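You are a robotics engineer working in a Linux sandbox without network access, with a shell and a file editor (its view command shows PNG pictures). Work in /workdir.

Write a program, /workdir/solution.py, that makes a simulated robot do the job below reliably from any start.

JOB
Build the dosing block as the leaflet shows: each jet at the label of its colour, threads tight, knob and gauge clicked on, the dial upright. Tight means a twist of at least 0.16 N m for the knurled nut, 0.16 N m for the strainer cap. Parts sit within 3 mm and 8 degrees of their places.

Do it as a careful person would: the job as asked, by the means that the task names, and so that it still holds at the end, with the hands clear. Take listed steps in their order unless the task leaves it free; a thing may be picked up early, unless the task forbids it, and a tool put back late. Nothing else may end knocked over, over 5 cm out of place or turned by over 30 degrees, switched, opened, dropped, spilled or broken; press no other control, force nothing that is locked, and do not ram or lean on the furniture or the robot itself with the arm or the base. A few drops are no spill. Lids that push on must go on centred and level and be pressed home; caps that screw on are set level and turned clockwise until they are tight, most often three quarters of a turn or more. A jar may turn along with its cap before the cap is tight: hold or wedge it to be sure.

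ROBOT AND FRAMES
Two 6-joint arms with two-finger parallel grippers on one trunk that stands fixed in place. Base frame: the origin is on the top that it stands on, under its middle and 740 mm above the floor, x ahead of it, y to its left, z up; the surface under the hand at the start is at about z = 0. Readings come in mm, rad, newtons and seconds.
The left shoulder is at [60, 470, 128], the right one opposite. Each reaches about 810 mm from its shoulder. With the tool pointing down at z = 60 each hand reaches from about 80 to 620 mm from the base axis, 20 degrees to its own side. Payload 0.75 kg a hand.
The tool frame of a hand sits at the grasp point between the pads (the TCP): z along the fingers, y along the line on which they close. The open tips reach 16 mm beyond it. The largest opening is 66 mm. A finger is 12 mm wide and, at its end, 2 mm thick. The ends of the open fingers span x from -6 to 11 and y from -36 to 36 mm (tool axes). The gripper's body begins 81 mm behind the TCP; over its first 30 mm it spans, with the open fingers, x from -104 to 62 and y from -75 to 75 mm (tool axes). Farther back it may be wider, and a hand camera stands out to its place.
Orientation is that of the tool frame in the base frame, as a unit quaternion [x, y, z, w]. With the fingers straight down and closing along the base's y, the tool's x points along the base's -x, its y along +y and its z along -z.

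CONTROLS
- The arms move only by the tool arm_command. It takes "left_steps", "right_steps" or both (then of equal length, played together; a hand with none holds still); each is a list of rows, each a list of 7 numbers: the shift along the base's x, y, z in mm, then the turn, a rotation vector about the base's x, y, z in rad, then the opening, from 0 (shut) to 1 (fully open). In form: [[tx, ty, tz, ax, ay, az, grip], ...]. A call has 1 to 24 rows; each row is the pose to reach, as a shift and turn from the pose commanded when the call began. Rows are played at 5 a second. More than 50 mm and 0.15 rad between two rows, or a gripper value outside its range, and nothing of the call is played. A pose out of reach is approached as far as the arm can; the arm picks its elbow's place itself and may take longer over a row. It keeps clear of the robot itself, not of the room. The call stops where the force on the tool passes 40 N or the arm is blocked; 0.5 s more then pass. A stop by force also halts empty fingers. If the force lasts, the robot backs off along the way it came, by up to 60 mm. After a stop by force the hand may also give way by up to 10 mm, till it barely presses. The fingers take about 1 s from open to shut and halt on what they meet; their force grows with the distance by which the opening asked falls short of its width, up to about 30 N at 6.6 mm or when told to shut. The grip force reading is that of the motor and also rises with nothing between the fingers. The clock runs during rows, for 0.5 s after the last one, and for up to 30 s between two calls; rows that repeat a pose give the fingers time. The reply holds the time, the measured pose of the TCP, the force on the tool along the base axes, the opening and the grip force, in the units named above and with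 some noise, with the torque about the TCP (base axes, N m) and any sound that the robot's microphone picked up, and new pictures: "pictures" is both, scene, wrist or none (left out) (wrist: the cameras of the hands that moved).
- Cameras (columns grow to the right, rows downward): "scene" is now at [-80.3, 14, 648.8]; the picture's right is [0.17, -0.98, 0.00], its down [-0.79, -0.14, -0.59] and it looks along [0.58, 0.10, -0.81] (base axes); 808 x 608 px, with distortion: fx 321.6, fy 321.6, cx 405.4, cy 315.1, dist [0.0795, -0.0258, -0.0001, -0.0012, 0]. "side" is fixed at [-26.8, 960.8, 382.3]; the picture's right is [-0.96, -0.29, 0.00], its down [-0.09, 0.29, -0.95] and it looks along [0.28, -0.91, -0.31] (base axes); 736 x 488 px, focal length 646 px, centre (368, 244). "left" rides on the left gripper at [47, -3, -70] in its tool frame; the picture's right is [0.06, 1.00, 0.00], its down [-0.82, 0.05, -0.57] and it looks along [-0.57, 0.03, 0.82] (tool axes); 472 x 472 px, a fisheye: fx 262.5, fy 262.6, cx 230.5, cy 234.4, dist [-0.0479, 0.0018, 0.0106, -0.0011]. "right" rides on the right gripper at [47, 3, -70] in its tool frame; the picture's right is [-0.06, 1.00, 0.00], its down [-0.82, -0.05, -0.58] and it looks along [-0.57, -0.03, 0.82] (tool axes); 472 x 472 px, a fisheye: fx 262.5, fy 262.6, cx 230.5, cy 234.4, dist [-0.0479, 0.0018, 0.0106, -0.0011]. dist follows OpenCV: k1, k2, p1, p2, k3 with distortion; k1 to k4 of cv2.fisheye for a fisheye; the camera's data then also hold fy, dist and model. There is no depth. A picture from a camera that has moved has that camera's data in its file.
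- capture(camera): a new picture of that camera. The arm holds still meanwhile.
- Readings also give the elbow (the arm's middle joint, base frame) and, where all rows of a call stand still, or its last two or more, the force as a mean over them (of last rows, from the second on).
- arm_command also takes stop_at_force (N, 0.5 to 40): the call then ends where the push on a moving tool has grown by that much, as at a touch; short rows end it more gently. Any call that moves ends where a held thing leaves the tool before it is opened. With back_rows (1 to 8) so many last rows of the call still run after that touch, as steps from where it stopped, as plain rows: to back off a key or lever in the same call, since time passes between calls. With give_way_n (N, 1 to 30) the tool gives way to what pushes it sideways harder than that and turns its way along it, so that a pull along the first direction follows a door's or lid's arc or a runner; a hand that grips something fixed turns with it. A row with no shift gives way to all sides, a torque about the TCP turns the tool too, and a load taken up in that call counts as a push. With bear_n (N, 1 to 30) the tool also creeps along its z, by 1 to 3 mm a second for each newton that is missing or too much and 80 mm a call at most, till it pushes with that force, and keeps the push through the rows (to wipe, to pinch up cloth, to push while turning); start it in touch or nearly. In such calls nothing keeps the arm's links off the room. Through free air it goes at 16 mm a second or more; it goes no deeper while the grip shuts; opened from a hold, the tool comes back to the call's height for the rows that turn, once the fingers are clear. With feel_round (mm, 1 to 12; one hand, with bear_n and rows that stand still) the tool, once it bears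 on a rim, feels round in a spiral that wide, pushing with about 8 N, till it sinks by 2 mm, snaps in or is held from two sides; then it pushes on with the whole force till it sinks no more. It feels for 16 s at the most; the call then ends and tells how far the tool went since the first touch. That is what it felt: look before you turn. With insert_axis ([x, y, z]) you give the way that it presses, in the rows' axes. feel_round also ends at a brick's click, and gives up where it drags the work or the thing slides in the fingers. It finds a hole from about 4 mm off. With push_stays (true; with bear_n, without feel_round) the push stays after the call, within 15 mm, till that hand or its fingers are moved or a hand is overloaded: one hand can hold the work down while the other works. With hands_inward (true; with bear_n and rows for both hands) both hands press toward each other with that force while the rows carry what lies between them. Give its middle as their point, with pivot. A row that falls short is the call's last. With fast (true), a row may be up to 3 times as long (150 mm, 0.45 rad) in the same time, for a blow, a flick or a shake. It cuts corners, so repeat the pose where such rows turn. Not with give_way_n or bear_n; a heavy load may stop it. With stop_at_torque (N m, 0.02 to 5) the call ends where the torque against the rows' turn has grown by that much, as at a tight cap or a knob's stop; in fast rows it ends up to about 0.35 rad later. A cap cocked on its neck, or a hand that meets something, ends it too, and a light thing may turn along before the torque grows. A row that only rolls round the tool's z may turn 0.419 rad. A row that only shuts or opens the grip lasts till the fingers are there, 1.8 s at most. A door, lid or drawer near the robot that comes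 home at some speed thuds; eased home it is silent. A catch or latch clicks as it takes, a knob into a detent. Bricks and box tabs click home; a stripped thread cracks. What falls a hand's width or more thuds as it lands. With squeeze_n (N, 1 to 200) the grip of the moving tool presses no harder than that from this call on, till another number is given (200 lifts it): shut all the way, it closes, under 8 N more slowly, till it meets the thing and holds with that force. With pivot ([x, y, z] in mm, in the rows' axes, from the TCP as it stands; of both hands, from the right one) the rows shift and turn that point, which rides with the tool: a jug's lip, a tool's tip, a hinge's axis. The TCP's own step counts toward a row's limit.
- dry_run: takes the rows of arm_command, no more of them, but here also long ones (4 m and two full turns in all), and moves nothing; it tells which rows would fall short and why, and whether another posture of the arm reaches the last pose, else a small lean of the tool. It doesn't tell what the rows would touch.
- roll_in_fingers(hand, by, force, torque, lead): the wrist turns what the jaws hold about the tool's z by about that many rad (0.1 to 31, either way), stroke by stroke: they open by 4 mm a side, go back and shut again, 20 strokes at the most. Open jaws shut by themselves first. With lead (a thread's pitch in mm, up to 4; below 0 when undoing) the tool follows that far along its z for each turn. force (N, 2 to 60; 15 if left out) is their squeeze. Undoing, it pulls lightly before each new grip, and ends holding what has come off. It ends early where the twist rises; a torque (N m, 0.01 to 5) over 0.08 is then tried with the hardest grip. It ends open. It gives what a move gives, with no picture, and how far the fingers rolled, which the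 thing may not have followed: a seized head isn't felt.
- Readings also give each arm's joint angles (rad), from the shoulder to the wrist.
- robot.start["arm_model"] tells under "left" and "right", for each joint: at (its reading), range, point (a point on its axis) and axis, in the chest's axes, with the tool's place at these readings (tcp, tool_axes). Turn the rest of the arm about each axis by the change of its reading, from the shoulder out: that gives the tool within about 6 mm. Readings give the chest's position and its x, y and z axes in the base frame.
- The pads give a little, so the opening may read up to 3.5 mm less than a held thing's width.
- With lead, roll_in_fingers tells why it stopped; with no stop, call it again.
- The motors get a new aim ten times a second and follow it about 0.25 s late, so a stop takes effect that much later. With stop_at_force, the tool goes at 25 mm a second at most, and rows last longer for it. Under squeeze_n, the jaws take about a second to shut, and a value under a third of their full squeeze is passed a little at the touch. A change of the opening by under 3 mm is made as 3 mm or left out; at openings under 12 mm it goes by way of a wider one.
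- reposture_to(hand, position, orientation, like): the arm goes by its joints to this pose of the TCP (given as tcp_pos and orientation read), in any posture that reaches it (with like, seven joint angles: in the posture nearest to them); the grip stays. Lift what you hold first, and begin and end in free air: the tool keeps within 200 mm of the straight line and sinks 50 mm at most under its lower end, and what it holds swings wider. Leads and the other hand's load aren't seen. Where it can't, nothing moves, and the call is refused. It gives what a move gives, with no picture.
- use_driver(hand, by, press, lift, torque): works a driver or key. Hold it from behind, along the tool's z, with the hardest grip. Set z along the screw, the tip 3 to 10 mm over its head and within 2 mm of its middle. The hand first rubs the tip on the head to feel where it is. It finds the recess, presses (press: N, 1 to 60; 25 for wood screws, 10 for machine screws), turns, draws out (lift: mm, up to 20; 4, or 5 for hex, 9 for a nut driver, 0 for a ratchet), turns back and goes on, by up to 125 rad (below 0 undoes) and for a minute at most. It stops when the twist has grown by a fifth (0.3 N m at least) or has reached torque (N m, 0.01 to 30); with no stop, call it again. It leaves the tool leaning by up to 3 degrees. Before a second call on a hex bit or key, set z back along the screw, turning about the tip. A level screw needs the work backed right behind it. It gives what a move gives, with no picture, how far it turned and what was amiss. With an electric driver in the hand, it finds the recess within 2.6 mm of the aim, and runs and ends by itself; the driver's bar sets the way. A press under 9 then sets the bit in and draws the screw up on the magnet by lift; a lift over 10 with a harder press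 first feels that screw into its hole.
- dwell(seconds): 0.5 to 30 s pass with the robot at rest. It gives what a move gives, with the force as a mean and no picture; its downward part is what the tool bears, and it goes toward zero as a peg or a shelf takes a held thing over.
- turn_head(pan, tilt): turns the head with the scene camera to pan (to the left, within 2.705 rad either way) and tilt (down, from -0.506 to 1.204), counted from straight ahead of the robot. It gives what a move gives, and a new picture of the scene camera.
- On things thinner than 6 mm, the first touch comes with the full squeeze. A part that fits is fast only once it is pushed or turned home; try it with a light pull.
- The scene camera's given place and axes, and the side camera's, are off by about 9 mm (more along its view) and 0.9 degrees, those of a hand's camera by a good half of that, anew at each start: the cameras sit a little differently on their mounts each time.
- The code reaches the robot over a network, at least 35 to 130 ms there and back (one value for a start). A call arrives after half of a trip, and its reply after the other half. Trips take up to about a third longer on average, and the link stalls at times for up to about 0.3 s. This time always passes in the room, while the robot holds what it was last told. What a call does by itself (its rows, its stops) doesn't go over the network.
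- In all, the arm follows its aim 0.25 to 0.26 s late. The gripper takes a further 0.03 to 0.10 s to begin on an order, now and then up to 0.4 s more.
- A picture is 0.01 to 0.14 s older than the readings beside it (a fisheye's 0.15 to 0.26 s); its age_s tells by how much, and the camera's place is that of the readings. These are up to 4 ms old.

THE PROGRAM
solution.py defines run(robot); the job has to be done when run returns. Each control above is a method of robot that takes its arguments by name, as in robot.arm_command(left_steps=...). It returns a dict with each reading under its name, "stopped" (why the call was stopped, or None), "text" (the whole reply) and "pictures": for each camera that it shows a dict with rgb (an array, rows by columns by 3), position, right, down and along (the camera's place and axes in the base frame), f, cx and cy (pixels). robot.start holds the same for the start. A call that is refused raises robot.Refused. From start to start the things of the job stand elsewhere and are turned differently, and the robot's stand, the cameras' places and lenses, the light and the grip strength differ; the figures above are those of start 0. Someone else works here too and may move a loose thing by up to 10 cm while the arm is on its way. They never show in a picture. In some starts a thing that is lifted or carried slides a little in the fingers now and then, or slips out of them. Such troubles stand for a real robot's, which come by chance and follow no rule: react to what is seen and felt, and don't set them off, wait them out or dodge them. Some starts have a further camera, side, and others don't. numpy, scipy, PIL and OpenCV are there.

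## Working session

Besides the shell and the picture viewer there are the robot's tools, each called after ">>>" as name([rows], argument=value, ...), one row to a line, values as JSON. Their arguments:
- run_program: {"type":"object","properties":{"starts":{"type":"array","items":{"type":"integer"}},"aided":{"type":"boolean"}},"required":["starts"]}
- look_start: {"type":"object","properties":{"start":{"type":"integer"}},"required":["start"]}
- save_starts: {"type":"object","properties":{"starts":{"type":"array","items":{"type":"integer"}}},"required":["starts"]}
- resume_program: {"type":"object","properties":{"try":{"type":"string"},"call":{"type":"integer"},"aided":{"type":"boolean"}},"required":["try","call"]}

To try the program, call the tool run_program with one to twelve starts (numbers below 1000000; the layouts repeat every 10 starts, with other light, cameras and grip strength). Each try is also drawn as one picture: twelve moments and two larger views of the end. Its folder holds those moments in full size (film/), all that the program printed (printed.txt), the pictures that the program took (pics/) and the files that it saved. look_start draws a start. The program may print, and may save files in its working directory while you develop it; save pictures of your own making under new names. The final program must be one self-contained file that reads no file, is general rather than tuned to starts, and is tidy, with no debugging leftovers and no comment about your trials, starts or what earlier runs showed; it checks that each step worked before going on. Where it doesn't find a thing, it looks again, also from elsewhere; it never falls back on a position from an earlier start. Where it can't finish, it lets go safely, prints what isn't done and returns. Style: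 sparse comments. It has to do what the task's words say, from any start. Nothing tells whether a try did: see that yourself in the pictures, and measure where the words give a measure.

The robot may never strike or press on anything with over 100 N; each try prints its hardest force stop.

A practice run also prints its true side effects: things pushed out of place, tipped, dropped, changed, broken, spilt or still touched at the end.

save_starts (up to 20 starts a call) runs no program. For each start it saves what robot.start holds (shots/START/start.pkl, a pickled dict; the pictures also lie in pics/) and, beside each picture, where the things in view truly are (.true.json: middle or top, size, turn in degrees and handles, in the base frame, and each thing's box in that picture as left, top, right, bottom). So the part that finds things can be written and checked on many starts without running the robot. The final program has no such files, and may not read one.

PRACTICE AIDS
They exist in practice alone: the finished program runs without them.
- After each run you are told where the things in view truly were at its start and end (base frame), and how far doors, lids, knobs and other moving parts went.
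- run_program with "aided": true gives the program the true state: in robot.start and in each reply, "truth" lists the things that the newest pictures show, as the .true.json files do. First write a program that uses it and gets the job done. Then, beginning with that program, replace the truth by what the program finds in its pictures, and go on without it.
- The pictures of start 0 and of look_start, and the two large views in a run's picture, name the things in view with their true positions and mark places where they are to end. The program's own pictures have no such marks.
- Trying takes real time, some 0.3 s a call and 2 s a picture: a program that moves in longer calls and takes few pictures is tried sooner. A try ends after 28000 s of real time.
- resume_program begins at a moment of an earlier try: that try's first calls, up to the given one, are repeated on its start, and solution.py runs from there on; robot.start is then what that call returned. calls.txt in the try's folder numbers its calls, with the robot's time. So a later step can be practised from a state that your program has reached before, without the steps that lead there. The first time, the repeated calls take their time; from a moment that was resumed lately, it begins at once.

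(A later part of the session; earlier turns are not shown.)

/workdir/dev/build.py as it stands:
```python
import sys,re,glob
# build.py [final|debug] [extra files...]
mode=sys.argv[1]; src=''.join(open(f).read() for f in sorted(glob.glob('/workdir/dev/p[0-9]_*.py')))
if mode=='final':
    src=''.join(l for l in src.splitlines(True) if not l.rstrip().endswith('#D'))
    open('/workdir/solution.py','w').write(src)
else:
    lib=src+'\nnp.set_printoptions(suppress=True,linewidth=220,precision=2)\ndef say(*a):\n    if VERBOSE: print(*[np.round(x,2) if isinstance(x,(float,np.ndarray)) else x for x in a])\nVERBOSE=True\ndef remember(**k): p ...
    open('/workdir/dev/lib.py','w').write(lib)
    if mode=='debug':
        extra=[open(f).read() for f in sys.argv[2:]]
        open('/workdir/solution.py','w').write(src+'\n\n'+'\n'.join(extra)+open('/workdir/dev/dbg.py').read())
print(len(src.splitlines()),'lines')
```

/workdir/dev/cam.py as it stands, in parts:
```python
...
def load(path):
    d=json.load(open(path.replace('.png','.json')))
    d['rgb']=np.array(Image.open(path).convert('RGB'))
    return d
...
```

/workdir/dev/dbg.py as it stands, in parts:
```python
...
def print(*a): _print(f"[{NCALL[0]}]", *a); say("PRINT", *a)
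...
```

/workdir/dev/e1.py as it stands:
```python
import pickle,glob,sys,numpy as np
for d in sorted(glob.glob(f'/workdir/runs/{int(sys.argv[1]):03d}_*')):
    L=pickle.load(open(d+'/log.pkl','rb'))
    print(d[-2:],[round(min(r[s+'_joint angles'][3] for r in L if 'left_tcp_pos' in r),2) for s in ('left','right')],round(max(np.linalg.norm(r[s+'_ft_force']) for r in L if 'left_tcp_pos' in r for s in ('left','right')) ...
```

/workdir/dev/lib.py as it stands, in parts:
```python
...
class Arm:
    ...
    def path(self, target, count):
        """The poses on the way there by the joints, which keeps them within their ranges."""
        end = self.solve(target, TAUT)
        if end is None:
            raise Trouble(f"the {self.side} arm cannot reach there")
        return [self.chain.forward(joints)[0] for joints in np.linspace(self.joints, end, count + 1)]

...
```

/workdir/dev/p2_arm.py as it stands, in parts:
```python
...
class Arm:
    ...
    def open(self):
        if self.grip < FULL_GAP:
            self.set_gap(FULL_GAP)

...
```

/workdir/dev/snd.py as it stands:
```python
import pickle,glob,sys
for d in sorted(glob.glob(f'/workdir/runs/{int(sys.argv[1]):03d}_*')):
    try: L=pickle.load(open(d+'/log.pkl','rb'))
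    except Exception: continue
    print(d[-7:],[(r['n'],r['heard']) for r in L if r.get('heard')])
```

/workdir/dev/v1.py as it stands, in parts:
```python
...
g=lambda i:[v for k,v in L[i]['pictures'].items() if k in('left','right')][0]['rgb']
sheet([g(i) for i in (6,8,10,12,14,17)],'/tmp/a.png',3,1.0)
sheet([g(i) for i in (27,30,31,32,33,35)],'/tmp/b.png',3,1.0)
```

```bash
cd /workdir/dev; cat xs.py; python build.py debug xs.py; wc -l ../solution.py; df -h /workdir | tail -1
```

```text
SAVE=True
LOUD=1
1857 lines
1923 ../solution.py
/dev/vda        252G   11G   71G  14% /
```

>>> run_program(starts=[60,61,62,63,64,65,66,67,68,69])

```text
start 60: the program ran to its end; ended at 1782 s after 1298 calls; force stops 0; side effects: none; picture: runs/033_start60/film.png
truly, at the start (base frame, mm): dosing block middle [315.0, 105.0, 30.0], turned -166.0 degrees; check valve middle [405.0, 417.0, 17.0], turned -90.0 degrees; green jet middle [330.0, 293.0, 13.0], turned -90.0 degrees; hose tail middle [223.0, 487.0, 22.0], turned 121.0 degrees; check valve middle [405.0, 355.0, 17.0], turned -90.0 degrees; blue jet middle [292.0, 442.0, 13.0], turned 66.0 degrees; hose tail middle [161.0, 328.0, 22.0], turned 124.0 degrees; check valve middle [405.0, 293.0, 17.0], turned -90.0 degrees; red jet middle [318.0, 372.0, 13.0], turned 178.0 degrees; hose tail middle [170.0, 262.0, 22.0], turned 39.0 degrees; mesh strainer middle [330.0, -115.0, 24.0], turned -90.0 degrees; knurled nut middle [405.0, -107.0, 23.0], turned -90.0 degrees; knurled nut middle [405.0, -175.0, 23.0], turned -90.0 degrees; knurled nut middle [405.0, -243.0, 23.0], turned -90.0 degrees; strainer cap middle [337.0, -205.0, 26.0], turned -4.0 degrees; flow knob middle [227.0, -142.0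, 15.0], turned 34.0 degrees
truly, at the end (base frame, mm): dosing block middle [315.0, 106.0, 30.0], turned -166.0 degrees; check valve middle [324.0, 71.0, 59.0], turned -155.0 degrees; green jet middle [396.0, 89.0, 74.0], turned -74.0 degrees; hose tail middle [251.0, 54.0, 94.0], turned 150.0 degrees; check valve middle [396.0, 89.0, 59.0], turned -104.0 degrees; blue jet middle [324.0, 71.0, 74.0], turned 50.0 degrees; hose tail middle [396.0, 89.0, 94.0], turned -162.0 degrees; check valve middle [251.0, 53.0, 59.0], turned 163.0 degrees; red jet middle [251.0, 53.0, 74.0], turned 71.0 degrees; hose tail middle [324.0, 71.0, 94.0], turned 8.0 degrees; mesh strainer middle [380.0, 158.0, 58.0], turned 57.0 degrees; knurled nut middle [251.0, 53.0, 71.0], turned -101.0 degrees; knurled nut middle [324.0, 71.0, 71.0], turned -55.0 degrees; knurled nut middle [396.0, 88.0, 71.0], turned -1.0 degrees; strainer cap middle [379.0, 158.0, 64.0], turned 139.0 degrees; flow knob middle [307.0, 141.0, 49.0], turned -73.0 degrees
[1298] calls 1298 real 1387 cpu 88 sim 1781.6

start 61: the program ran to its end; ended at 1753 s after 1342 calls; force stops 0; side effects: none; picture: runs/033_start61/film.png
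truly, at the start (base frame, mm): dosing block middle [376.0, 101.0, 30.0], turned -95.0 degrees; check valve middle [405.0, 417.0, 17.0], turned -90.0 degrees; green jet middle [330.0, 293.0, 13.0], turned -90.0 degrees; hose tail middle [237.0, 403.0, 26.0], turned -178.0 degrees; check valve middle [405.0, 355.0, 17.0], turned -90.0 degrees; blue jet middle [305.0, 441.0, 13.0], turned -155.0 degrees; hose tail middle [283.0, 337.0, 26.0], turned 102.0 degrees; check valve middle [405.0, 293.0, 17.0], turned -90.0 degrees; red jet middle [282.0, 381.0, 13.0], turned 159.0 degrees; hose tail middle [225.0, 318.0, 26.0], turned 86.0 degrees; mesh strainer middle [330.0, -115.0, 24.0], turned -90.0 degrees; knurled nut middle [405.0, -107.0, 23.0], turned -90.0 degrees; knurled nut middle [405.0, -175.0, 23.0], turned -90.0 degrees; knurled nut middle [405.0, -243.0, 23.0], turned -90.0 degrees; strainer cap middle [339.0, -180.0, 26.0], turned -19.0 degrees; flow knob middle [185.0, -113.0, 11.0], turned 101.0 degrees
truly, at the end (base frame, mm): dosing block middle [376.0, 101.0, 30.0], turned -95.0 degrees; check valve middle [419.0, 172.0, 59.0], turned -35.0 degrees; green jet middle [419.0, 172.0, 74.0], turned -7.0 degrees; hose tail middle [412.0, 97.0, 94.0], turned -169.0 degrees; check valve middle [412.0, 98.0, 59.0], turned -81.0 degrees; blue jet middle [412.0, 97.0, 74.0], turned -87.0 degrees; hose tail middle [405.0, 23.0, 94.0], turned 66.0 degrees; check valve middle [406.0, 23.0, 59.0], turned -125.0 degrees; red jet middle [406.0, 23.0, 74.0], turned 153.0 degrees; hose tail middle [418.0, 172.0, 94.0], turned 170.0 degrees; mesh strainer middle [347.0, 178.0, 58.0], turned 97.0 degrees; knurled nut middle [412.0, 98.0, 71.0], turned 18.0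 degrees; knurled nut middle [406.0, 23.0, 71.0], turned -42.0 degrees; knurled nut middle [418.0, 173.0, 71.0], turned 50.0 degrees; strainer cap middle [347.0, 179.0, 64.0], turned -106.0 degrees; flow knob middle [340.0, 104.0, 49.0], turned -56.0 degrees
[1342] calls 1342 real 1387 cpu 85 sim 1753.5

start 62: the program ran to its end; ended at 1883 s after 1359 calls; force stops 0; side effects: none; picture: runs/033_start62/film.png
truly, at the start (base frame, mm): dosing block middle [307.0, 100.0, 30.0], turned -163.0 degrees; check valve middle [405.0, 417.0, 17.0], turned -90.0 degrees; green jet middle [330.0, 293.0, 13.0], turned -90.0 degrees; hose tail middle [300.0, 398.0, 26.0], turned -173.0 degrees; check valve middle [405.0, 355.0, 17.0], turned -90.0 degrees; blue jet middle [276.0, 487.0, 9.0], turned -107.0 degrees; hose tail middle [182.0, 244.0, 22.0], turned -142.0 degrees; check valve middle [405.0, 293.0, 17.0], turned -90.0 degrees; red jet middle [330.0, 355.0, 13.0], turned -90.0 degrees; hose tail middle [167.0, 348.0, 22.0], turned 13.0 degrees; mesh strainer middle [330.0, -115.0, 24.0], turned -90.0 degrees; knurled nut middle [405.0, -107.0, 23.0], turned -90.0 degrees; knurled nut middle [405.0, -175.0, 23.0], turned -90.0 degrees; knurled nut middle [405.0, -243.0, 23.0], turned -90.0 degrees; strainer cap middle [322.0, -202.0, 26.0], turned -104.0 degrees; flow knob middle [259.0, -155.0, 15.0], turned 25.0 degrees
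truly, at the end (base frame, mm): dosing block middle [307.0, 100.0, 30.0], turned -163.0 degrees; check valve middle [246.0, 44.0, 59.0], turned 151.0 degrees; green jet middle [389.0, 88.0, 74.0], turned -70.0 degrees; hose tail middle [245.0, 44.0, 94.0], turned 84.0 degrees; check valve middle [317.0, 66.0, 59.0], turned -149.0 degrees; blue jet middle [317.0, 66.0, 74.0], turned -166.0 degrees; hose tail middle [318.0, 66.0, 94.0], turned -155.0 degrees; check valve middle [389.0, 88.0, 59.0], turned -89.0 degrees; red jet middle [245.0, 44.0, 74.0], turned 167.0 degrees; hose tail middle [390.0, 89.0, 94.0], turned -167.0 degrees; mesh strainer middle [368.0, 156.0, 58.0], turned 92.0 degrees; knurled nut middle [389.0, 88.0, 71.0], turned 35.0 degrees; knurled nut middle [246.0, 44.0, 71.0], turned -81.0 degrees; knurled nut middle [317.0, 66.0, 71.0], turned -4.0 degrees; strainer cap middle [368.0, 157.0, 64.0], turned 24.0 degrees; flow knob middle [296.0, 134.0, 49.0], turned 177.0 degrees
[1359] calls 1359 real 1471 cpu 88 sim 1882.8

start 63: the program ran to its end; ended at 1694 s after 1255 calls; force stops 0; side effects: none; picture: runs/033_start63/film.png
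truly, at the start (base frame, mm): dosing block middle [357.0, 150.0, 30.0], turned -85.0 degrees; check valve middle [405.0, 467.0, 17.0], turned -90.0 degrees; green jet middle [330.0, 343.0, 13.0], turned -90.0 degrees; hose tail middle [278.0, 457.0, 26.0], turned 103.0 degrees; check valve middle [405.0, 405.0, 17.0], turned -90.0 degrees; blue jet middle [330.0, 467.0, 13.0], turned -90.0 degrees; hose tail middle [176.0, 299.0, 22.0], turned 102.0 degrees; check valve middle [405.0, 343.0, 17.0], turned -90.0 degrees; red jet middle [327.0, 426.0, 13.0], turned -134.0 degrees; hose tail middle [287.0, 356.0, 26.0], turned 25.0 degrees; mesh strainer middle [330.0, -65.0, 24.0], turned -90.0 degrees; knurled nut middle [405.0, -57.0, 23.0], turned -90.0 degrees; knurled nut middle [405.0, -125.0, 23.0], turned -90.0 degrees; knurled nut middle [405.0, -193.0, 23.0], turned -90.0 degrees; strainer cap middle [345.0, -254.0, 22.0], turned 130.0 degrees; flow knob middle [173.0, -22.0, 11.0], turned 9.0 degrees
truly, at the end (base frame, mm): dosing block middle [357.0, 151.0, 30.0], turned -85.0 degrees; check valve middle [386.0, 228.0, 59.0], turned -24.0 degrees; green jet middle [386.0, 228.0, 74.0], turned 3.0 degrees; hose tail middle [400.0, 80.0, 94.0], turned 62.0 degrees; check valve middle [393.0, 153.0, 59.0], turned -56.0 degrees; blue jet middle [393.0, 153.0, 74.0], turned -94.0 degrees; hose tail middle [387.0, 228.0, 94.0], turned -149.0 degrees; check valve middle [400.0, 79.0, 59.0], turned -116.0 degrees; red jet middle [400.0, 80.0, 74.0], turned -159.0 degrees; hose tail middle [393.0, 154.0, 94.0], turned 77.0 degrees; mesh strainer middle [315.0, 222.0, 58.0], turned -175.0 degrees; knurled nut middle [400.0, 79.0, 71.0], turned -5.0 degrees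; knurled nut middle [393.0, 154.0, 71.0], turned -16.0 degrees; knurled nut middle [386.0, 229.0, 71.0], turned 31.0 degrees; strainer cap middle [315.0, 222.0, 64.0], turned 80.0 degrees; flow knob middle [321.0, 147.0, 49.0], turned -76.0 degrees
[1255] calls 1255 real 1304 cpu 82 sim 1694.2

start 64: the program ran to its end; ended at 1715 s after 1293 calls; force stops 0; side effects: none; picture: runs/033_start64/film.png
truly, at the start (base frame, mm): dosing block middle [281.0, 112.0, 30.0], turned -3.0 degrees; check valve middle [405.0, 417.0, 17.0], turned -90.0 degrees; green jet middle [330.0, 293.0, 13.0], turned -90.0 degrees; hose tail middle [240.0, 398.0, 26.0], turned -37.0 degrees; check valve middle [405.0, 355.0, 17.0], turned -90.0 degrees; blue jet middle [316.0, 421.0, 13.0], turned -38.0 degrees; hose tail middle [171.0, 253.0, 22.0], turned 124.0 degrees; check valve middle [405.0, 293.0, 17.0], turned -90.0 degrees; red jet middle [299.0, 330.0, 13.0], turned -50.0 degrees; hose tail middle [180.0, 347.0, 22.0], turned 78.0 degrees; mesh strainer middle [330.0, -115.0, 24.0], turned -90.0 degrees; knurled nut middle [405.0, -107.0, 23.0], turned -90.0 degrees; knurled nut middle [405.0, -175.0, 23.0], turned -90.0 degrees; knurled nut middle [405.0, -243.0, 23.0], turned -90.0 degrees; strainer cap middle [345.0, -226.0, 26.0], turned -172.0 degrees; flow knob middle [233.0, -164.0, 15.0], turned -93.0 degrees
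truly, at the end (base frame, mm): dosing block middle [281.0, 112.0, 30.0], turned -3.0 degrees; check valve middle [209.0, 152.0, 59.0], turned 90.0 degrees; green jet middle [209.0, 152.0, 74.0], turned 153.0 degrees; hose tail middle [359.0, 142.0, 94.0], turned 6.0 degrees; check valve middle [284.0, 147.0, 59.0], turned -3.0 degrees; blue jet middle [284.0, 147.0, 74.0], turned 48.0 degrees; hose tail middle [284.0, 147.0, 94.0], turned -73.0 degrees; check valve middle [359.0, 143.0, 59.0], turned -33.0 degrees; red jet middle [359.0, 143.0, 74.0], turned 4.0 degrees; hose tail middle [209.0, 151.0, 94.0], turned -30.0 degrees; mesh strainer middle [205.0, 80.0, 58.0], turned -155.0 degrees; knurled nut middle [209.0, 152.0, 71.0], turned -177.0 degrees; knurled nut middle [284.0, 148.0, 71.0], turned 33.0 degrees; knurled nut middle [358.0, 143.0, 71.0], turned 83.0 degrees; strainer cap middle [205.0, 80.0, 64.0], turned 129.0 degrees; flow knob middle [279.0, 76.0, 49.0], turned -155.0 degrees
[1293] calls 1293 real 1304 cpu 81 sim 1714.9

start 65: the program ran to its end; ended at 1739 s after 1325 calls; force stops 0; side effects: none; picture: runs/033_start65/film.png
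truly, at the start (base frame, mm): dosing block middle [331.0, 98.0, 30.0], turned -173.0 degrees; check valve middle [404.0, 466.0, 17.0], turned -90.0 degrees; green jet middle [328.0, 343.0, 13.0], turned -90.0 degrees; hose tail middle [254.0, 482.0, 26.0], turned 21.0 degrees; check valve middle [404.0, 404.0, 17.0], turned -91.0 degrees; blue jet middle [330.0, 486.0, 13.0], turned -172.0 degrees; hose tail middle [165.0, 349.0, 22.0], turned 52.0 degrees; check valve middle [403.0, 342.0, 17.0], turned -91.0 degrees; red jet middle [292.0, 398.0, 13.0], turned 37.0 degrees; hose tail middle [248.0, 400.0, 26.0], turned -24.0 degrees; mesh strainer middle [330.0, -65.0, 24.0], turned -90.0 degrees; knurled nut middle [405.0, -57.0, 23.0], turned -90.0 degrees; knurled nut middle [405.0, -125.0, 23.0], turned -90.0 degrees; knurled nut middle [405.0, -193.0, 23.0], turned -90.0 degrees; strainer cap middle [289.0, -262.0, 22.0], turned 105.0 degrees; flow knob middle [175.0, -97.0, 11.0], turned 57.0 degrees
truly, at the end (base frame, mm): dosing block middle [331.0, 98.0, 30.0], turned -173.0 degrees; check valve middle [409.0, 72.0, 59.0], turned -126.0 degrees; green jet middle [409.0, 72.0, 74.0], turned -97.0 degrees; hose tail middle [335.0, 63.0, 94.0], turned -76.0 degrees; check valve middle [261.0, 53.0, 59.0], turned 144.0 degrees; blue jet middle [335.0, 62.0, 74.0], turned -116.0 degrees; hose tail middle [409.0, 72.0, 94.0], turned -136.0 degrees; check valve middle [335.0, 62.0, 59.0], turned -159.0 degrees; red jet middle [261.0, 53.0, 74.0], turned -91.0 degrees; hose tail middle [261.0, 53.0, 94.0], turned -137.0 degrees; mesh strainer middle [401.0, 143.0, 58.0], turned 20.0 degrees; knurled nut middle [335.0, 63.0, 71.0], turned -113.0 degrees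; knurled nut middle [261.0, 53.0, 71.0], turned -163.0 degrees; knurled nut middle [410.0, 72.0, 71.0], turned -41.0 degrees; strainer cap middle [401.0, 143.0, 64.0], turned -145.0 degrees; flow knob middle [326.0, 134.0, 49.0], turned -116.0 degrees
[1325] calls 1325 real 1368 cpu 87 sim 1739.3

start 66: the program ran to its end; ended at 1674 s after 1287 calls; force stops 0; side effects: none; picture: runs/033_start66/film.png
truly, at the start (base frame, mm): dosing block middle [273.0, 91.0, 30.0], turned 177.0 degrees; check valve middle [405.0, 417.0, 17.0], turned -90.0 degrees; green jet middle [330.0, 293.0, 13.0], turned -90.0 degrees; hose tail middle [271.0, 383.0, 26.0], turned -166.0 degrees; check valve middle [405.0, 355.0, 17.0], turned -90.0 degrees; blue jet middle [277.0, 481.0, 9.0], turned 145.0 degrees; hose tail middle [180.0, 309.0, 22.0], turned -112.0 degrees; check valve middle [405.0, 293.0, 17.0], turned -90.0 degrees; red jet middle [310.0, 356.0, 13.0], turned 167.0 degrees; hose tail middle [232.0, 292.0, 26.0], turned -143.0 degrees; mesh strainer middle [330.0, -115.0, 24.0], turned -90.0 degrees; knurled nut middle [405.0, -107.0, 23.0], turned -90.0 degrees; knurled nut middle [405.0, -175.0, 23.0], turned -90.0 degrees; knurled nut middle [405.0, -243.0, 23.0], turned -90.0 degrees; strainer cap middle [330.0, -225.0, 26.0], turned -90.0 degrees; flow knob middle [163.0, -161.0, 11.0], turned 164.0 degrees
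truly, at the end (base frame, mm): dosing block middle [273.0, 91.0, 30.0], turned 177.0 degrees; check valve middle [196.0, 59.0, 59.0], turned 132.0 degrees; green jet middle [346.0, 51.0, 74.0], turned -93.0 degrees; hose tail middle [271.0, 54.0, 94.0], turned 117.0 degrees; check valve middle [271.0, 55.0, 59.0], turned -171.0 degrees; blue jet middle [272.0, 54.0, 74.0], turned 69.0 degrees; hose tail middle [346.0, 51.0, 94.0], turned -102.0 degrees; check valve middle [346.0, 51.0, 59.0], turned -109.0 degrees; red jet middle [197.0, 59.0, 74.0], turned 43.0 degrees; hose tail middle [197.0, 59.0, 94.0], turned 109.0 degrees; mesh strainer middle [350.0, 122.0, 58.0], turned 32.0 degrees; knurled nut middle [196.0, 59.0, 71.0], turned -126.0 degrees; knurled nut middle [271.0, 55.0, 71.0], turned -55.0 degrees; knurled nut middle [346.0, 51.0, 71.0], turned -6.0 degrees; strainer cap middle [350.0, 123.0, 64.0], turned 25.0 degrees; flow knob middle [275.0, 127.0, 49.0], turned -49.0 degrees
[1287] calls 1287 real 1284 cpu 81 sim 1674.2

start 67: the program ran to its end; ended at 1932 s after 1369 calls; force stops 0; side effects: none; picture: runs/033_start67/film.png
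truly, at the start (base frame, mm): dosing block middle [335.0, 78.0, 30.0], turned -86.0 degrees; check valve middle [405.0, 417.0, 17.0], turned -90.0 degrees; green jet middle [330.0, 293.0, 13.0], turned -90.0 degrees; hose tail middle [322.0, 489.0, 22.0], turned 171.0 degrees; check valve middle [405.0, 355.0, 17.0], turned -90.0 degrees; blue jet middle [285.0, 484.0, 9.0], turned -1.0 degrees; hose tail middle [189.0, 317.0, 22.0], turned 14.0 degrees; check valve middle [405.0, 293.0, 17.0], turned -90.0 degrees; red jet middle [304.0, 353.0, 13.0], turned 73.0 degrees; hose tail middle [255.0, 293.0, 26.0], turned -90.0 degrees; mesh strainer middle [330.0, -115.0, 24.0], turned -90.0 degrees; knurled nut middle [405.0, -107.0, 23.0], turned -90.0 degrees; knurled nut middle [405.0, -175.0, 23.0], turned -90.0 degrees; knurled nut middle [405.0, -243.0, 23.0], turned -90.0 degrees; strainer cap middle [348.0, -169.0, 26.0], turned -170.0 degrees; flow knob middle [160.0, -157.0, 11.0], turned -144.0 degrees
truly, at the end (base frame, mm): dosing block middle [335.0, 78.0, 30.0], turned -86.0 degrees; check valve middle [365.0, 155.0, 59.0], turned -29.0 degrees; green jet middle [365.0, 155.0, 74.0], turned 3.0 degrees; hose tail middle [371.0, 81.0, 94.0], turned 159.0 degrees; check valve middle [377.0, 6.0, 59.0], turned -130.0 degrees; blue jet middle [371.0, 80.0, 74.0], turned -57.0 degrees; hose tail middle [377.0, 5.0, 94.0], turned 1.0 degrees; check valve middle [371.0, 81.0, 59.0], turned -54.0 degrees; red jet middle [377.0, 6.0, 74.0], turned 47.0 degrees; hose tail middle [365.0, 155.0, 94.0], turned -3.0 degrees; mesh strainer middle [294.0, 150.0, 58.0], turned 169.0 degrees; knurled nut middle [371.0, 81.0, 71.0], turned -29.0 degrees; knurled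 nut middle [377.0, 6.0, 71.0], turned -66.0 degrees; knurled nut middle [365.0, 156.0, 71.0], turned -1.0 degrees; strainer cap middle [294.0, 150.0, 64.0], turned 88.0 degrees; flow knob middle [299.0, 75.0, 49.0], turned 116.0 degrees
[229] attempt 1: the fingers missed the blue jet
[1369] calls 1369 real 1443 cpu 90 sim 1932.4

start 68: the program ran to its end; ended at 1716 s after 1336 calls; force stops 0; side effects: none; picture: runs/033_start68/film.png
truly, at the start (base frame, mm): dosing block middle [346.0, 94.0, 30.0], turned -94.0 degrees; check valve middle [405.0, 417.0, 17.0], turned -90.0 degrees; green jet middle [330.0, 293.0, 13.0], turned -90.0 degrees; hose tail middle [226.0, 473.0, 22.0], turned 104.0 degrees; check valve middle [405.0, 355.0, 17.0], turned -90.0 degrees; blue jet middle [281.0, 494.0, 9.0], turned 56.0 degrees; hose tail middle [165.0, 293.0, 22.0], turned -27.0 degrees; check valve middle [405.0, 293.0, 17.0], turned -90.0 degrees; red jet middle [277.0, 402.0, 13.0], turned -84.0 degrees; hose tail middle [191.0, 343.0, 22.0], turned 73.0 degrees; mesh strainer middle [330.0, -115.0, 24.0], turned -90.0 degrees; knurled nut middle [405.0, -107.0, 23.0], turned -90.0 degrees; knurled nut middle [405.0, -175.0, 23.0], turned -90.0 degrees; knurled nut middle [405.0, -243.0, 23.0], turned -90.0 degrees; strainer cap middle [93.0, -224.0, 22.0], turned 78.0 degrees; flow knob middle [179.0, -109.0, 11.0], turned 154.0 degrees
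truly, at the end (base frame, mm): dosing block middle [346.0, 94.0, 30.0], turned -94.0 degrees; check valve middle [387.0, 167.0, 59.0], turned -19.0 degrees; green jet middle [387.0, 167.0, 74.0], turned 9.0 degrees; hose tail middle [382.0, 92.0, 94.0], turned -51.0 degrees; check valve middle [381.0, 92.0, 59.0], turned -78.0 degrees; blue jet middle [381.0, 92.0, 74.0], turned 36.0 degrees; hose tail middle [387.0, 167.0, 94.0], turned 89.0 degrees; check valve middle [376.0, 17.0, 59.0], turned -127.0 degrees; red jet middle [376.0, 17.0, 74.0], turned -132.0 degrees; hose tail middle [376.0, 16.0, 94.0], turned 55.0 degrees; mesh strainer middle [315.0, 171.0, 58.0], turned 112.0 degrees; knurled nut middle [376.0, 17.0, 71.0], turned -24.0 degrees; knurled nut middle [382.0, 92.0, 71.0], turned 35.0 degrees; knurled nut middle [387.0, 167.0, 71.0], turned 63.0 degrees; strainer cap middle [315.0, 172.0, 64.0], turned -30.0 degrees; flow knob middle [310.0, 97.0, 49.0], turned 106.0 degrees
[1336] calls 1336 real 1300 cpu 83 sim 1715.5

start 69: the program ran to its end; ended at 1658 s after 1299 calls; force stops 0; side effects: none; picture: runs/033_start69/film.png
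truly, at the start (base frame, mm): dosing block middle [301.0, 109.0, 30.0], turned 6.0 degrees; check valve middle [405.0, 417.0, 17.0], turned -90.0 degrees; green jet middle [330.0, 293.0, 13.0], turned -90.0 degrees; hose tail middle [190.0, 461.0, 22.0], turned -71.0 degrees; check valve middle [405.0, 355.0, 17.0], turned -90.0 degrees; blue jet middle [319.0, 450.0, 13.0], turned 54.0 degrees; hose tail middle [173.0, 352.0, 22.0], turned -101.0 degrees; check valve middle [405.0, 293.0, 17.0], turned -90.0 degrees; red jet middle [330.0, 355.0, 13.0], turned -90.0 degrees; hose tail middle [162.0, 304.0, 22.0], turned 169.0 degrees; mesh strainer middle [330.0, -115.0, 24.0], turned -90.0 degrees; knurled nut middle [405.0, -107.0, 23.0], turned -90.0 degrees; knurled nut middle [405.0, -175.0, 23.0], turned -90.0 degrees; knurled nut middle [405.0, -243.0, 23.0], turned -90.0 degrees; strainer cap middle [110.0, -205.0, 22.0], turned 110.0 degrees; flow knob middle [151.0, -101.0, 11.0], turned 87.0 degrees
truly, at the end (base frame, mm): dosing block middle [301.0, 109.0, 30.0], turned 6.0 degrees; check valve middle [223.0, 136.0, 59.0], turned 82.0 degrees; green jet middle [223.0, 136.0, 74.0], turned 112.0 degrees; hose tail middle [372.0, 152.0, 94.0], turned -49.0 degrees; check valve middle [297.0, 144.0, 59.0], turned -9.0 degrees; blue jet middle [297.0, 144.0, 74.0], turned 122.0 degrees; hose tail middle [297.0, 143.0, 94.0], turned 176.0 degrees; check valve middle [372.0, 152.0, 59.0], turned -53.0 degrees; red jet middle [372.0, 152.0, 74.0], turned -58.0 degrees; hose tail middle [223.0, 136.0, 94.0], turned 26.0 degrees; mesh strainer middle [231.0, 65.0, 58.0], turned -143.0 degrees; knurled nut middle [297.0, 144.0, 71.0], turned 14.0 degrees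; knurled nut middle [372.0, 153.0, 71.0], turned 17.0 degrees; knurled nut middle [223.0, 136.0, 71.0], turned -162.0 degrees; strainer cap middle [231.0, 65.0, 64.0], turned 12.0 degrees; flow knob middle [305.0, 73.0, 49.0], turned 64.0 degrees
[1299] calls 1299 real 1266 cpu 83 sim 1657.8
```

```bash
cd /workdir; ls runs/033_start60 runs/033_start60/film; ls runs/033_start60/pics | tail -4; cd dev; python snd.py 33 2>&1 | tail -12; python e1.py 33 2>&1 | tail -12
```

```text
runs/033_start60:
calls.txt
film
film.png
log.pkl
pics
printed.txt
say.txt
solution.py
state_1039.pkl
state_1111.pkl
state_1189.pkl
state_1210.pkl
state_126.pkl
state_1283.pkl
state_136.pkl
state_166.pkl
state_178.pkl
state_210.pkl
state_218.pkl
state_250.pkl
state_260.pkl
state_290.pkl
state_298.pkl
state_327.pkl
state_337.pkl
state_372.pkl
state_381.pkl
state_414.pkl
state_426.pkl
state_508.pkl
state_56.pkl
state_585.pkl
state_663.pkl
state_739.pkl
state_821.pkl
state_83.pkl
state_886.pkl
state_92.pkl
state_955.pkl
state_966.pkl

runs/033_start60/film:
00_0s.png
01_49s.png
02_103s.png
03_165s.png
04_253s.png
05_409s.png
06_658s.png
07_814s.png
08_1001s.png
09_1231s.png
10_1513s.png
11_1782s.png
966_right.json
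966_right.png
990_left.json
990_left.png
start60 [(1199, 'snap'), (1285, 'snap')]
start61 [(1237, 'snap'), (1328, 'snap')]
start62 [(1256, 'snap'), (1346, 'snap')]
start63 [(1195, 'snap'), (1240, 'snap')]
start64 [(1188, 'snap'), (1279, 'snap')]
start65 [(1258, 'snap'), (1311, 'snap')]
start66 [(1192, 'snap'), (1274, 'snap')]
start67 [(1263, 'snap'), (1355, 'snap')]
start68 [(1230, 'snap'), (1321, 'snap')]
start69 [(1233, 'snap'), (1283, 'snap')]
60 [0.69, 0.25] 28 | 61 [0.46, 0.51] 25 | 62 [0.63, 0.44] 28 | 63 [0.58, 0.55] 22 | 64 [0.58, 0.65] 22 | 65 [0.53, 0.5] 29 | 66 [0.64, 0.6] 29 | 67 [0.48, 0.59] 25 | 68 [0.55, 0.59] 24 | 69 [0.58, 0.51] 25 | 
```

View /workdir/runs/033_start60/film.png

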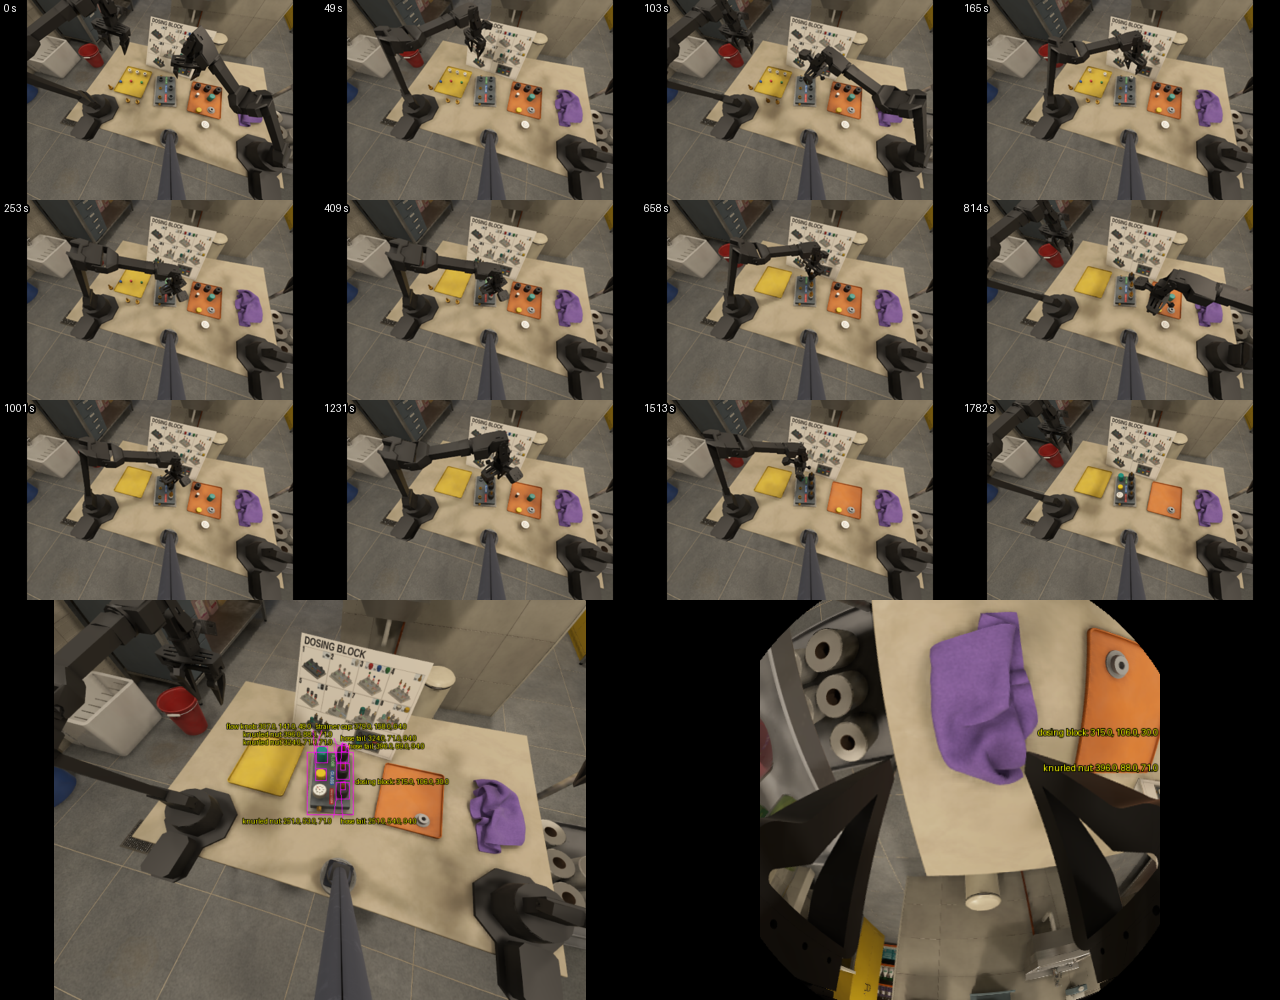

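```bash
cd /workdir/dev; cat > ends.py <<'E'
"""Rectified top view of the finished block from each try's last hand picture."""
import sys, glob, json, re, os
import numpy as np, cv2
from lib import *
run = int(sys.argv[1]); tiles = []
for d in sorted(glob.glob(f'/workdir/runs/{run:03d}_start*'), key=lambda s: int(s.split('start')[1])):
    fs = sorted(glob.glob(d + '/pics/*_left.png') + glob.glob(d + '/pics/*_right.png'), key=lambda s: int(os.path.basename(s).split('_')[0]))
    im = cv2.imread(fs[-1])[20:330, 60:410]
    im = cv2.resize(im, None, fx=1.1, fy=1.1, interpolation=cv2.INTER_CUBIC)
    cv2.putText(im, d.split('start')[1], (5, 25), 0, 0.8, (0, 255, 255), 2)
    tiles.append(im)
while len(tiles) % 4: tiles.append(np.zeros_like(tiles[0]))
cv2.imwrite('/tmp/a.png', np.vstack([np.hstack(tiles[i:i + 4]) for i in range(0, len(tiles), 4)]))
E
python build.py lib >/dev/null; python ends.py 33; grep -h -i "dial\|gauge.*place\|in place gauge" ../runs/033_start6*/say.txt | head -30 | cut -c1-200; tail -12 ../runs/033_start60/say.txt | cut -c1-220
```

```text
[1256] seen flow knob [139.31 -69.26   2.67] 1.1 0.91 -0.0
[1262] gripped 32.8 [ 2.96  1.18 22.15] short -0.86
[1267] block 0.95 0.96 [-0.16  0.45 -0.9  -0.55  0.43 -0.08] 255.08
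[1270] held [0.83, 0.79, 0.26, 0.79, 0.8, 0.77, 0.7, 0.4, 0.44] [ 3.91  0.16 21.86] moved [ 0.95  0.16 -0.28  0.15  0.52  0.  ] axis [  0.42   0.15 -57.3 ]
[1270] block 0.96 0.89 [-0.97  0.96 -0.83  0.61  0.71 -0.14] 166.97
[1283] foot [ 0.04  0.75 -0.55] True drag 3.7
[1283] checkpoint 15
[1284]  press [-1.9  3.1 18.8] -0.02 
[1285]  press [-4.   3.4 19. ] -0.91 snap
[1295] block 0.96 0.93 [ 0.55 -0.81  0.1  -1.23 -0.3   0.04] 176.45
[1295] PLACED flow knob 0.74 [-0.03  0.69  2.43 -0.3   0.52 -0.01]
[1298] PRINT calls 1298 real 1387 cpu 88 sim 1781.6
```

View /tmp/a.png

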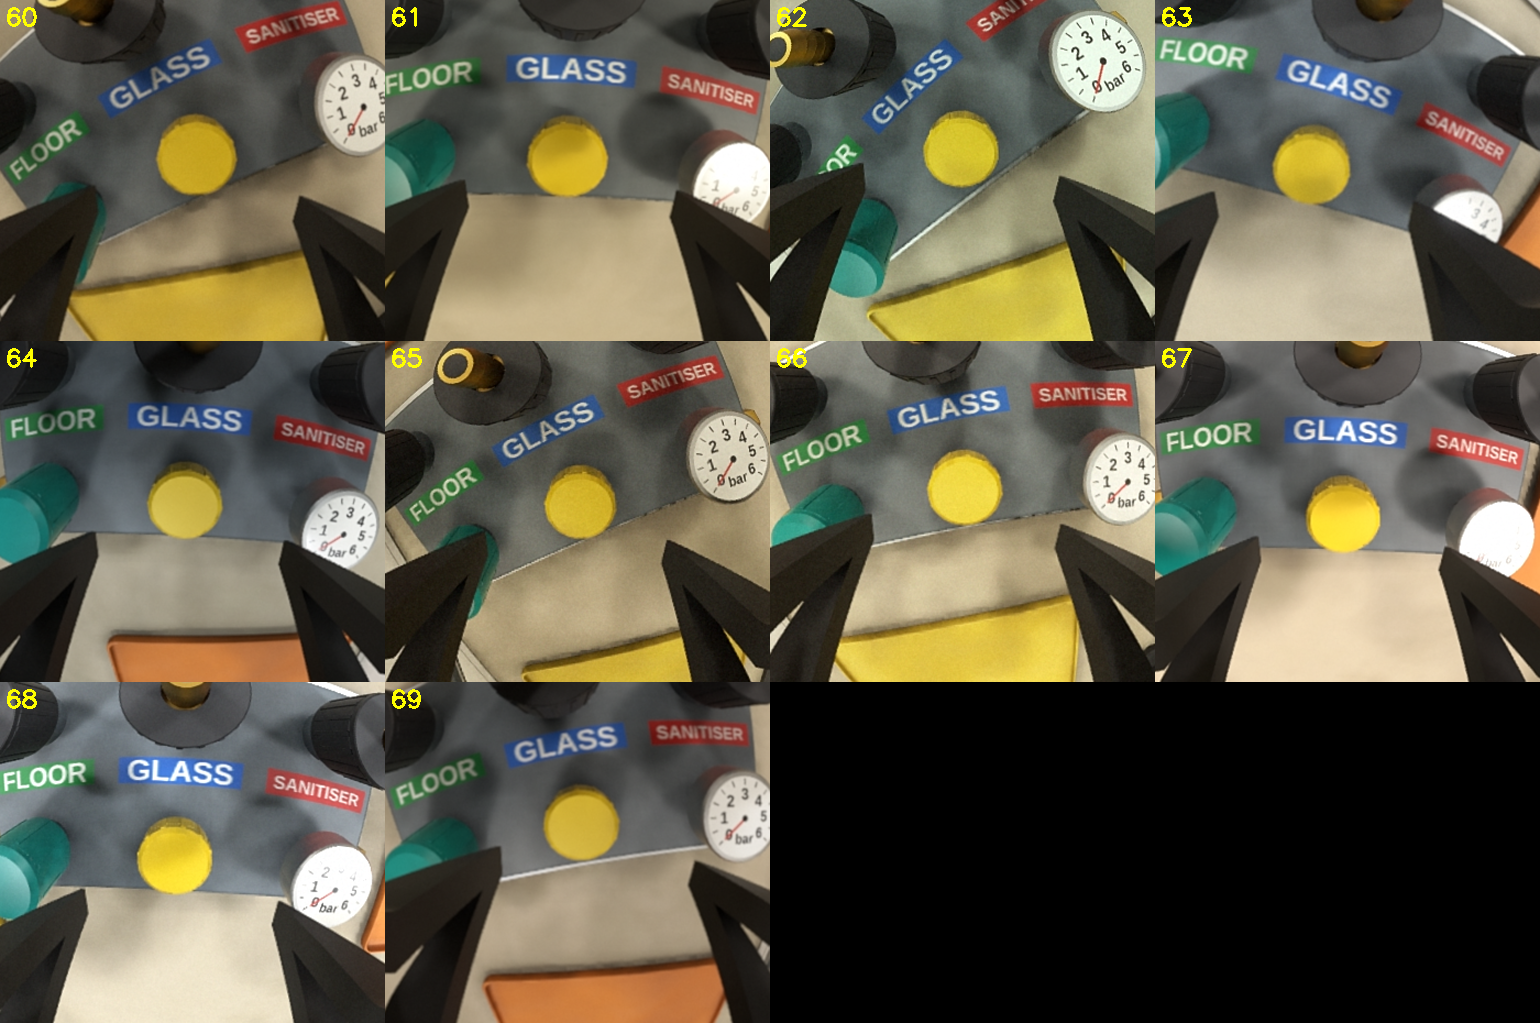

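```bash
cd /workdir/dev; grep  "PLACED gauge" ../runs/033_start6*/say.txt | cut -c12-160; cat e1.py; grep -h -i "tight" ../runs/033_start60/say.txt | head -5 | cut -c1-200; cat rg.sh; cat cl.py
```

```text
_start60/say.txt:[1210] PLACED gauge 0.95 [ 0.72  0.12 -0.33 -0.34 -1.6   0.31]
_start61/say.txt:[1251] PLACED gauge 0.93 [-0.35  0.73 -0.14  0.95 -0.09 -0.31]
_start62/say.txt:[1267] PLACED gauge 0.94 [ 0.54  0.52 -0.58  0.33 -1.07 -0.35]
_start63/say.txt:[1208] PLACED gauge 0.94 [ 0.47  1.23 -0.34  1.73 -0.66  0.15]
_start64/say.txt:[1200] PLACED gauge 0.95 [ 0.85  0.73 -0.96  0.85 -1.22 -0.05]
_start65/say.txt:[1270] PLACED gauge 0.94 [ 1.08  0.38 -1.15  0.72 -1.15 -0.04]
_start66/say.txt:[1203] PLACED gauge 0.95 [ 0.4   0.47 -0.56  0.16 -0.96 -1.02]
_start67/say.txt:[1277] PLACED gauge 0.92 [ 0.14  0.84 -0.18  0.76 -0.39  0.17]
_start68/say.txt:[1243] PLACED gauge 0.92 [ 0.34  0.72 -0.3   0.83 -0.66 -0.15]
_start69/say.txt:[1247] PLACED gauge 0.95 [ 0.45  0.92 -0.44  0.78 -0.91 -0.05]
import pickle,glob,sys,numpy as np
for d in sorted(glob.glob(f'/workdir/runs/{int(sys.argv[1]):03d}_*')):
    L=pickle.load(open(d+'/log.pkl','rb'))
    print(d[-2:],[round(min(r[s+'_joint angles'][3] for r in L if 'left_tcp_pos' in r),2) for s in ('left','right')],round(max(np.linalg.norm(r[s+'_ft_force']) for r in L if 'left_tcp_pos' in r for s in ('left','right'))),end=' | ')
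[578] tight 0.4 0.51 0.05 turned 19.31 foot 54.74
[732] tight 0.32 0.3 0.07 turned 18.94 foot 53.47
[878] tight 0.29 0.3 0.05 turned 18.79 foot 56.2
[1104] tight 0.31 0.31 0.03 turned 18.87 foot 43.32
# rg.sh run start from to
awk -F'[][]' -v a=$3 -v b=$4 '$2+0>=a && $2+0<=b' /workdir/runs/$(printf %03d $1)_start$2/say.txt | cut -c1-${5:-200}
import pickle,sys,glob
import numpy as np
from scipy.spatial.transform import Rotation
np.set_printoptions(suppress=True,linewidth=200)
d=glob.glob(f'/workdir/runs/{int(sys.argv[1]):03d}_start{sys.argv[2]}')[0]
L=pickle.load(open(d+'/log.pkl','rb'))
for a in sys.argv[3:]:
  lo,hi=map(int,a.split('-'))
  for r in L:
    if lo<=r['n']<=hi and 'left_tcp_pos' in r and r['call']!='start':
        s='right' if 'right_steps' in r['args'] else 'left'
        st=r['args'].get(s+'_steps',[[0]*7]); ax=Rotation.from_quat(r[s+'_orientation']).as_matrix()[:,2]
        print(r['n'],s[0],len(st),np.round(st[-1][:3]).astype(int),'p',np.round(r[s+'_tcp_pos']).astype(int),'ax',ax.round(1),'q',np.round(r[s+'_joint angles'],1)[[0,1,3,4,5,6]],'gap',r[s+'_opening'],'F',np.round(r[s+'_ft_force']).astype(int),r.get('heard',''),(r.get('stopped') or '')[30:55])
```

```bash
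cd /workdir/dev; python - <<'E'
import pickle,numpy as np
L=pickle.load(open('/workdir/runs/033_start60/log.pkl','rb'))
print([(r['n'],round(r['right_joint angles'][3],2)) for r in L if 'left_tcp_pos' in r and r['right_joint angles'][3]<0.5])
E
grep -h "tight" ../runs/033_start6*/say.txt | awk '{print $3,$4,$5,$7}' | sort -n | sed -n '1,3p;$p'
```

```text
[(0, 0.25)]
0.27 0.28 0.03 18.65
0.28 0.3 0.04 18.93
0.28 0.3 0.05 18.83
0.47 0.47 0.05 19.27
```

```bash
cd /workdir/dev; python - <<'E'
import pickle,numpy as np,glob
out=[]
for f in sorted(glob.glob('/workdir/shots/*/start.pkl')):
    s=pickle.load(open(f,'rb'))
    out.append((f.split('/')[-2],[round(s[k+'_joint angles'][3],2) for k in('left','right')],[np.round(s[k+'_tcp_pos']).astype(int).tolist() for k in('left','right')]))
print(len(out))
for o in sorted(out,key=lambda o:min(o[1]))[:10]: print(o)
for f in sorted(glob.glob('/workdir/runs/033*/log.pkl')):
    s=pickle.load(open(f,'rb'))[0]
    print(f[-10:-8],[round(s[k+'_joint angles'][3],2) for k in('left','right')],[np.round(s[k+'_tcp_pos']).astype(int).tolist() for k in('left','right')])
E
python cl.py 33 60 1-6; python - <<'E'
import pickle,numpy as np
L=pickle.load(open('/workdir/runs/033_start60/log.pkl','rb'))
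print(L[0]['right_joint angles'],L[0]['right_orientation'],L[0]['right_elbow'])
E
```

```text
40
('1031', [1.58, 0.25], [[350, 348, 270], [290, 4, 225]])
('16', [1.48, 0.28], [[299, 330, 326], [288, 4, 221]])
('6', [1.57, 0.32], [[284, 308, 304], [289, 2, 222]])
('1041', [1.79, 0.33], [[294, 341, 254], [289, 2, 224]])
('1002', [1.53, 0.48], [[370, 464, 287], [289, -4, 222]])
('1046', [1.35, 0.49], [[296, 296, 340], [289, -4, 222]])
('7', [1.67, 0.5], [[300, 372, 292], [289, -4, 221]])
('14', [1.73, 0.55], [[336, 470, 265], [289, -8, 222]])
('1026', [1.42, 0.56], [[303, 288, 318], [289, -9, 222]])
('1', [1.5, 0.59], [[362, 398, 294], [289, -11, 222]])
60 [1.67, 0.25] [[292, 346, 291], [289, 4, 222]]
61 [1.45, 1.73] [[329, 438, 337], [396, -471, 203]]
62 [1.41, 1.73] [[285, 306, 338], [396, -471, 204]]
63 [1.45, 1.73] [[291, 301, 325], [395, -470, 203]]
64 [1.54, 1.73] [[391, 445, 264], [396, -471, 204]]
65 [1.54, 1.73] [[342, 373, 294], [395, -470, 203]]
66 [1.63, 1.73] [[275, 358, 314], [396, -471, 203]]
67 [1.64, 0.59] [[291, 349, 299], [288, -11, 221]]
68 [1.82, 1.73] [[324, 477, 249], [396, -469, 204]]
69 [1.84, 1.73] [[296, 395, 255], [396, -471, 203]]
1 r 18 [  31 -474    8] p [ 319 -471  237] ax [-0.  0. -1.] q [-0.  -0.3  1.9  0.   1.6 -0. ] gap 66.0 F [ 6 -1  4]  
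2 l 9 [  24 -245  -88] p [316 103 200] ax [-0.  0. -1.] q [ 1.   0.3  1.2  0.   1.6 -0. ] gap 66.0 F [-5  7 -3]  
3 l 2 [0 0 0] p [316 102 200] ax [-0.  0. -1.] q [ 1.   0.3  1.2  0.   1.6 -0. ] gap 66.0 F [-4  8 -3]  
4 l 11 [-30  35  -1] p [287 134 196] ax [ 0.2 -0.3 -0.9] q [ 1.  -0.1  1.8 -0.   1.1  1.2] gap 66.0 F [ 5 -7  3]  
5 l 2 [0 0 0] p [287 134 195] ax [ 0.2 -0.3 -0.9] q [ 1.  -0.1  1.8 -0.   1.1  1.2] gap 66.0 F [ 5 -7  1]  
6 l 11 [-11 -59 -23] p [274  79 176] ax [ 0.2  0.1 -1. ] q [ 1.2  0.3  1.4 -0.3  1.5  2.7] gap 66.0 F [-3  9 -4]  
[1.121, 0.841, 0.0, 0.25, 0.002, 2.068, 1.117] [-0.002, 1.0, -0.007, -0.004] [175.0, -233.1, 284.0]
```

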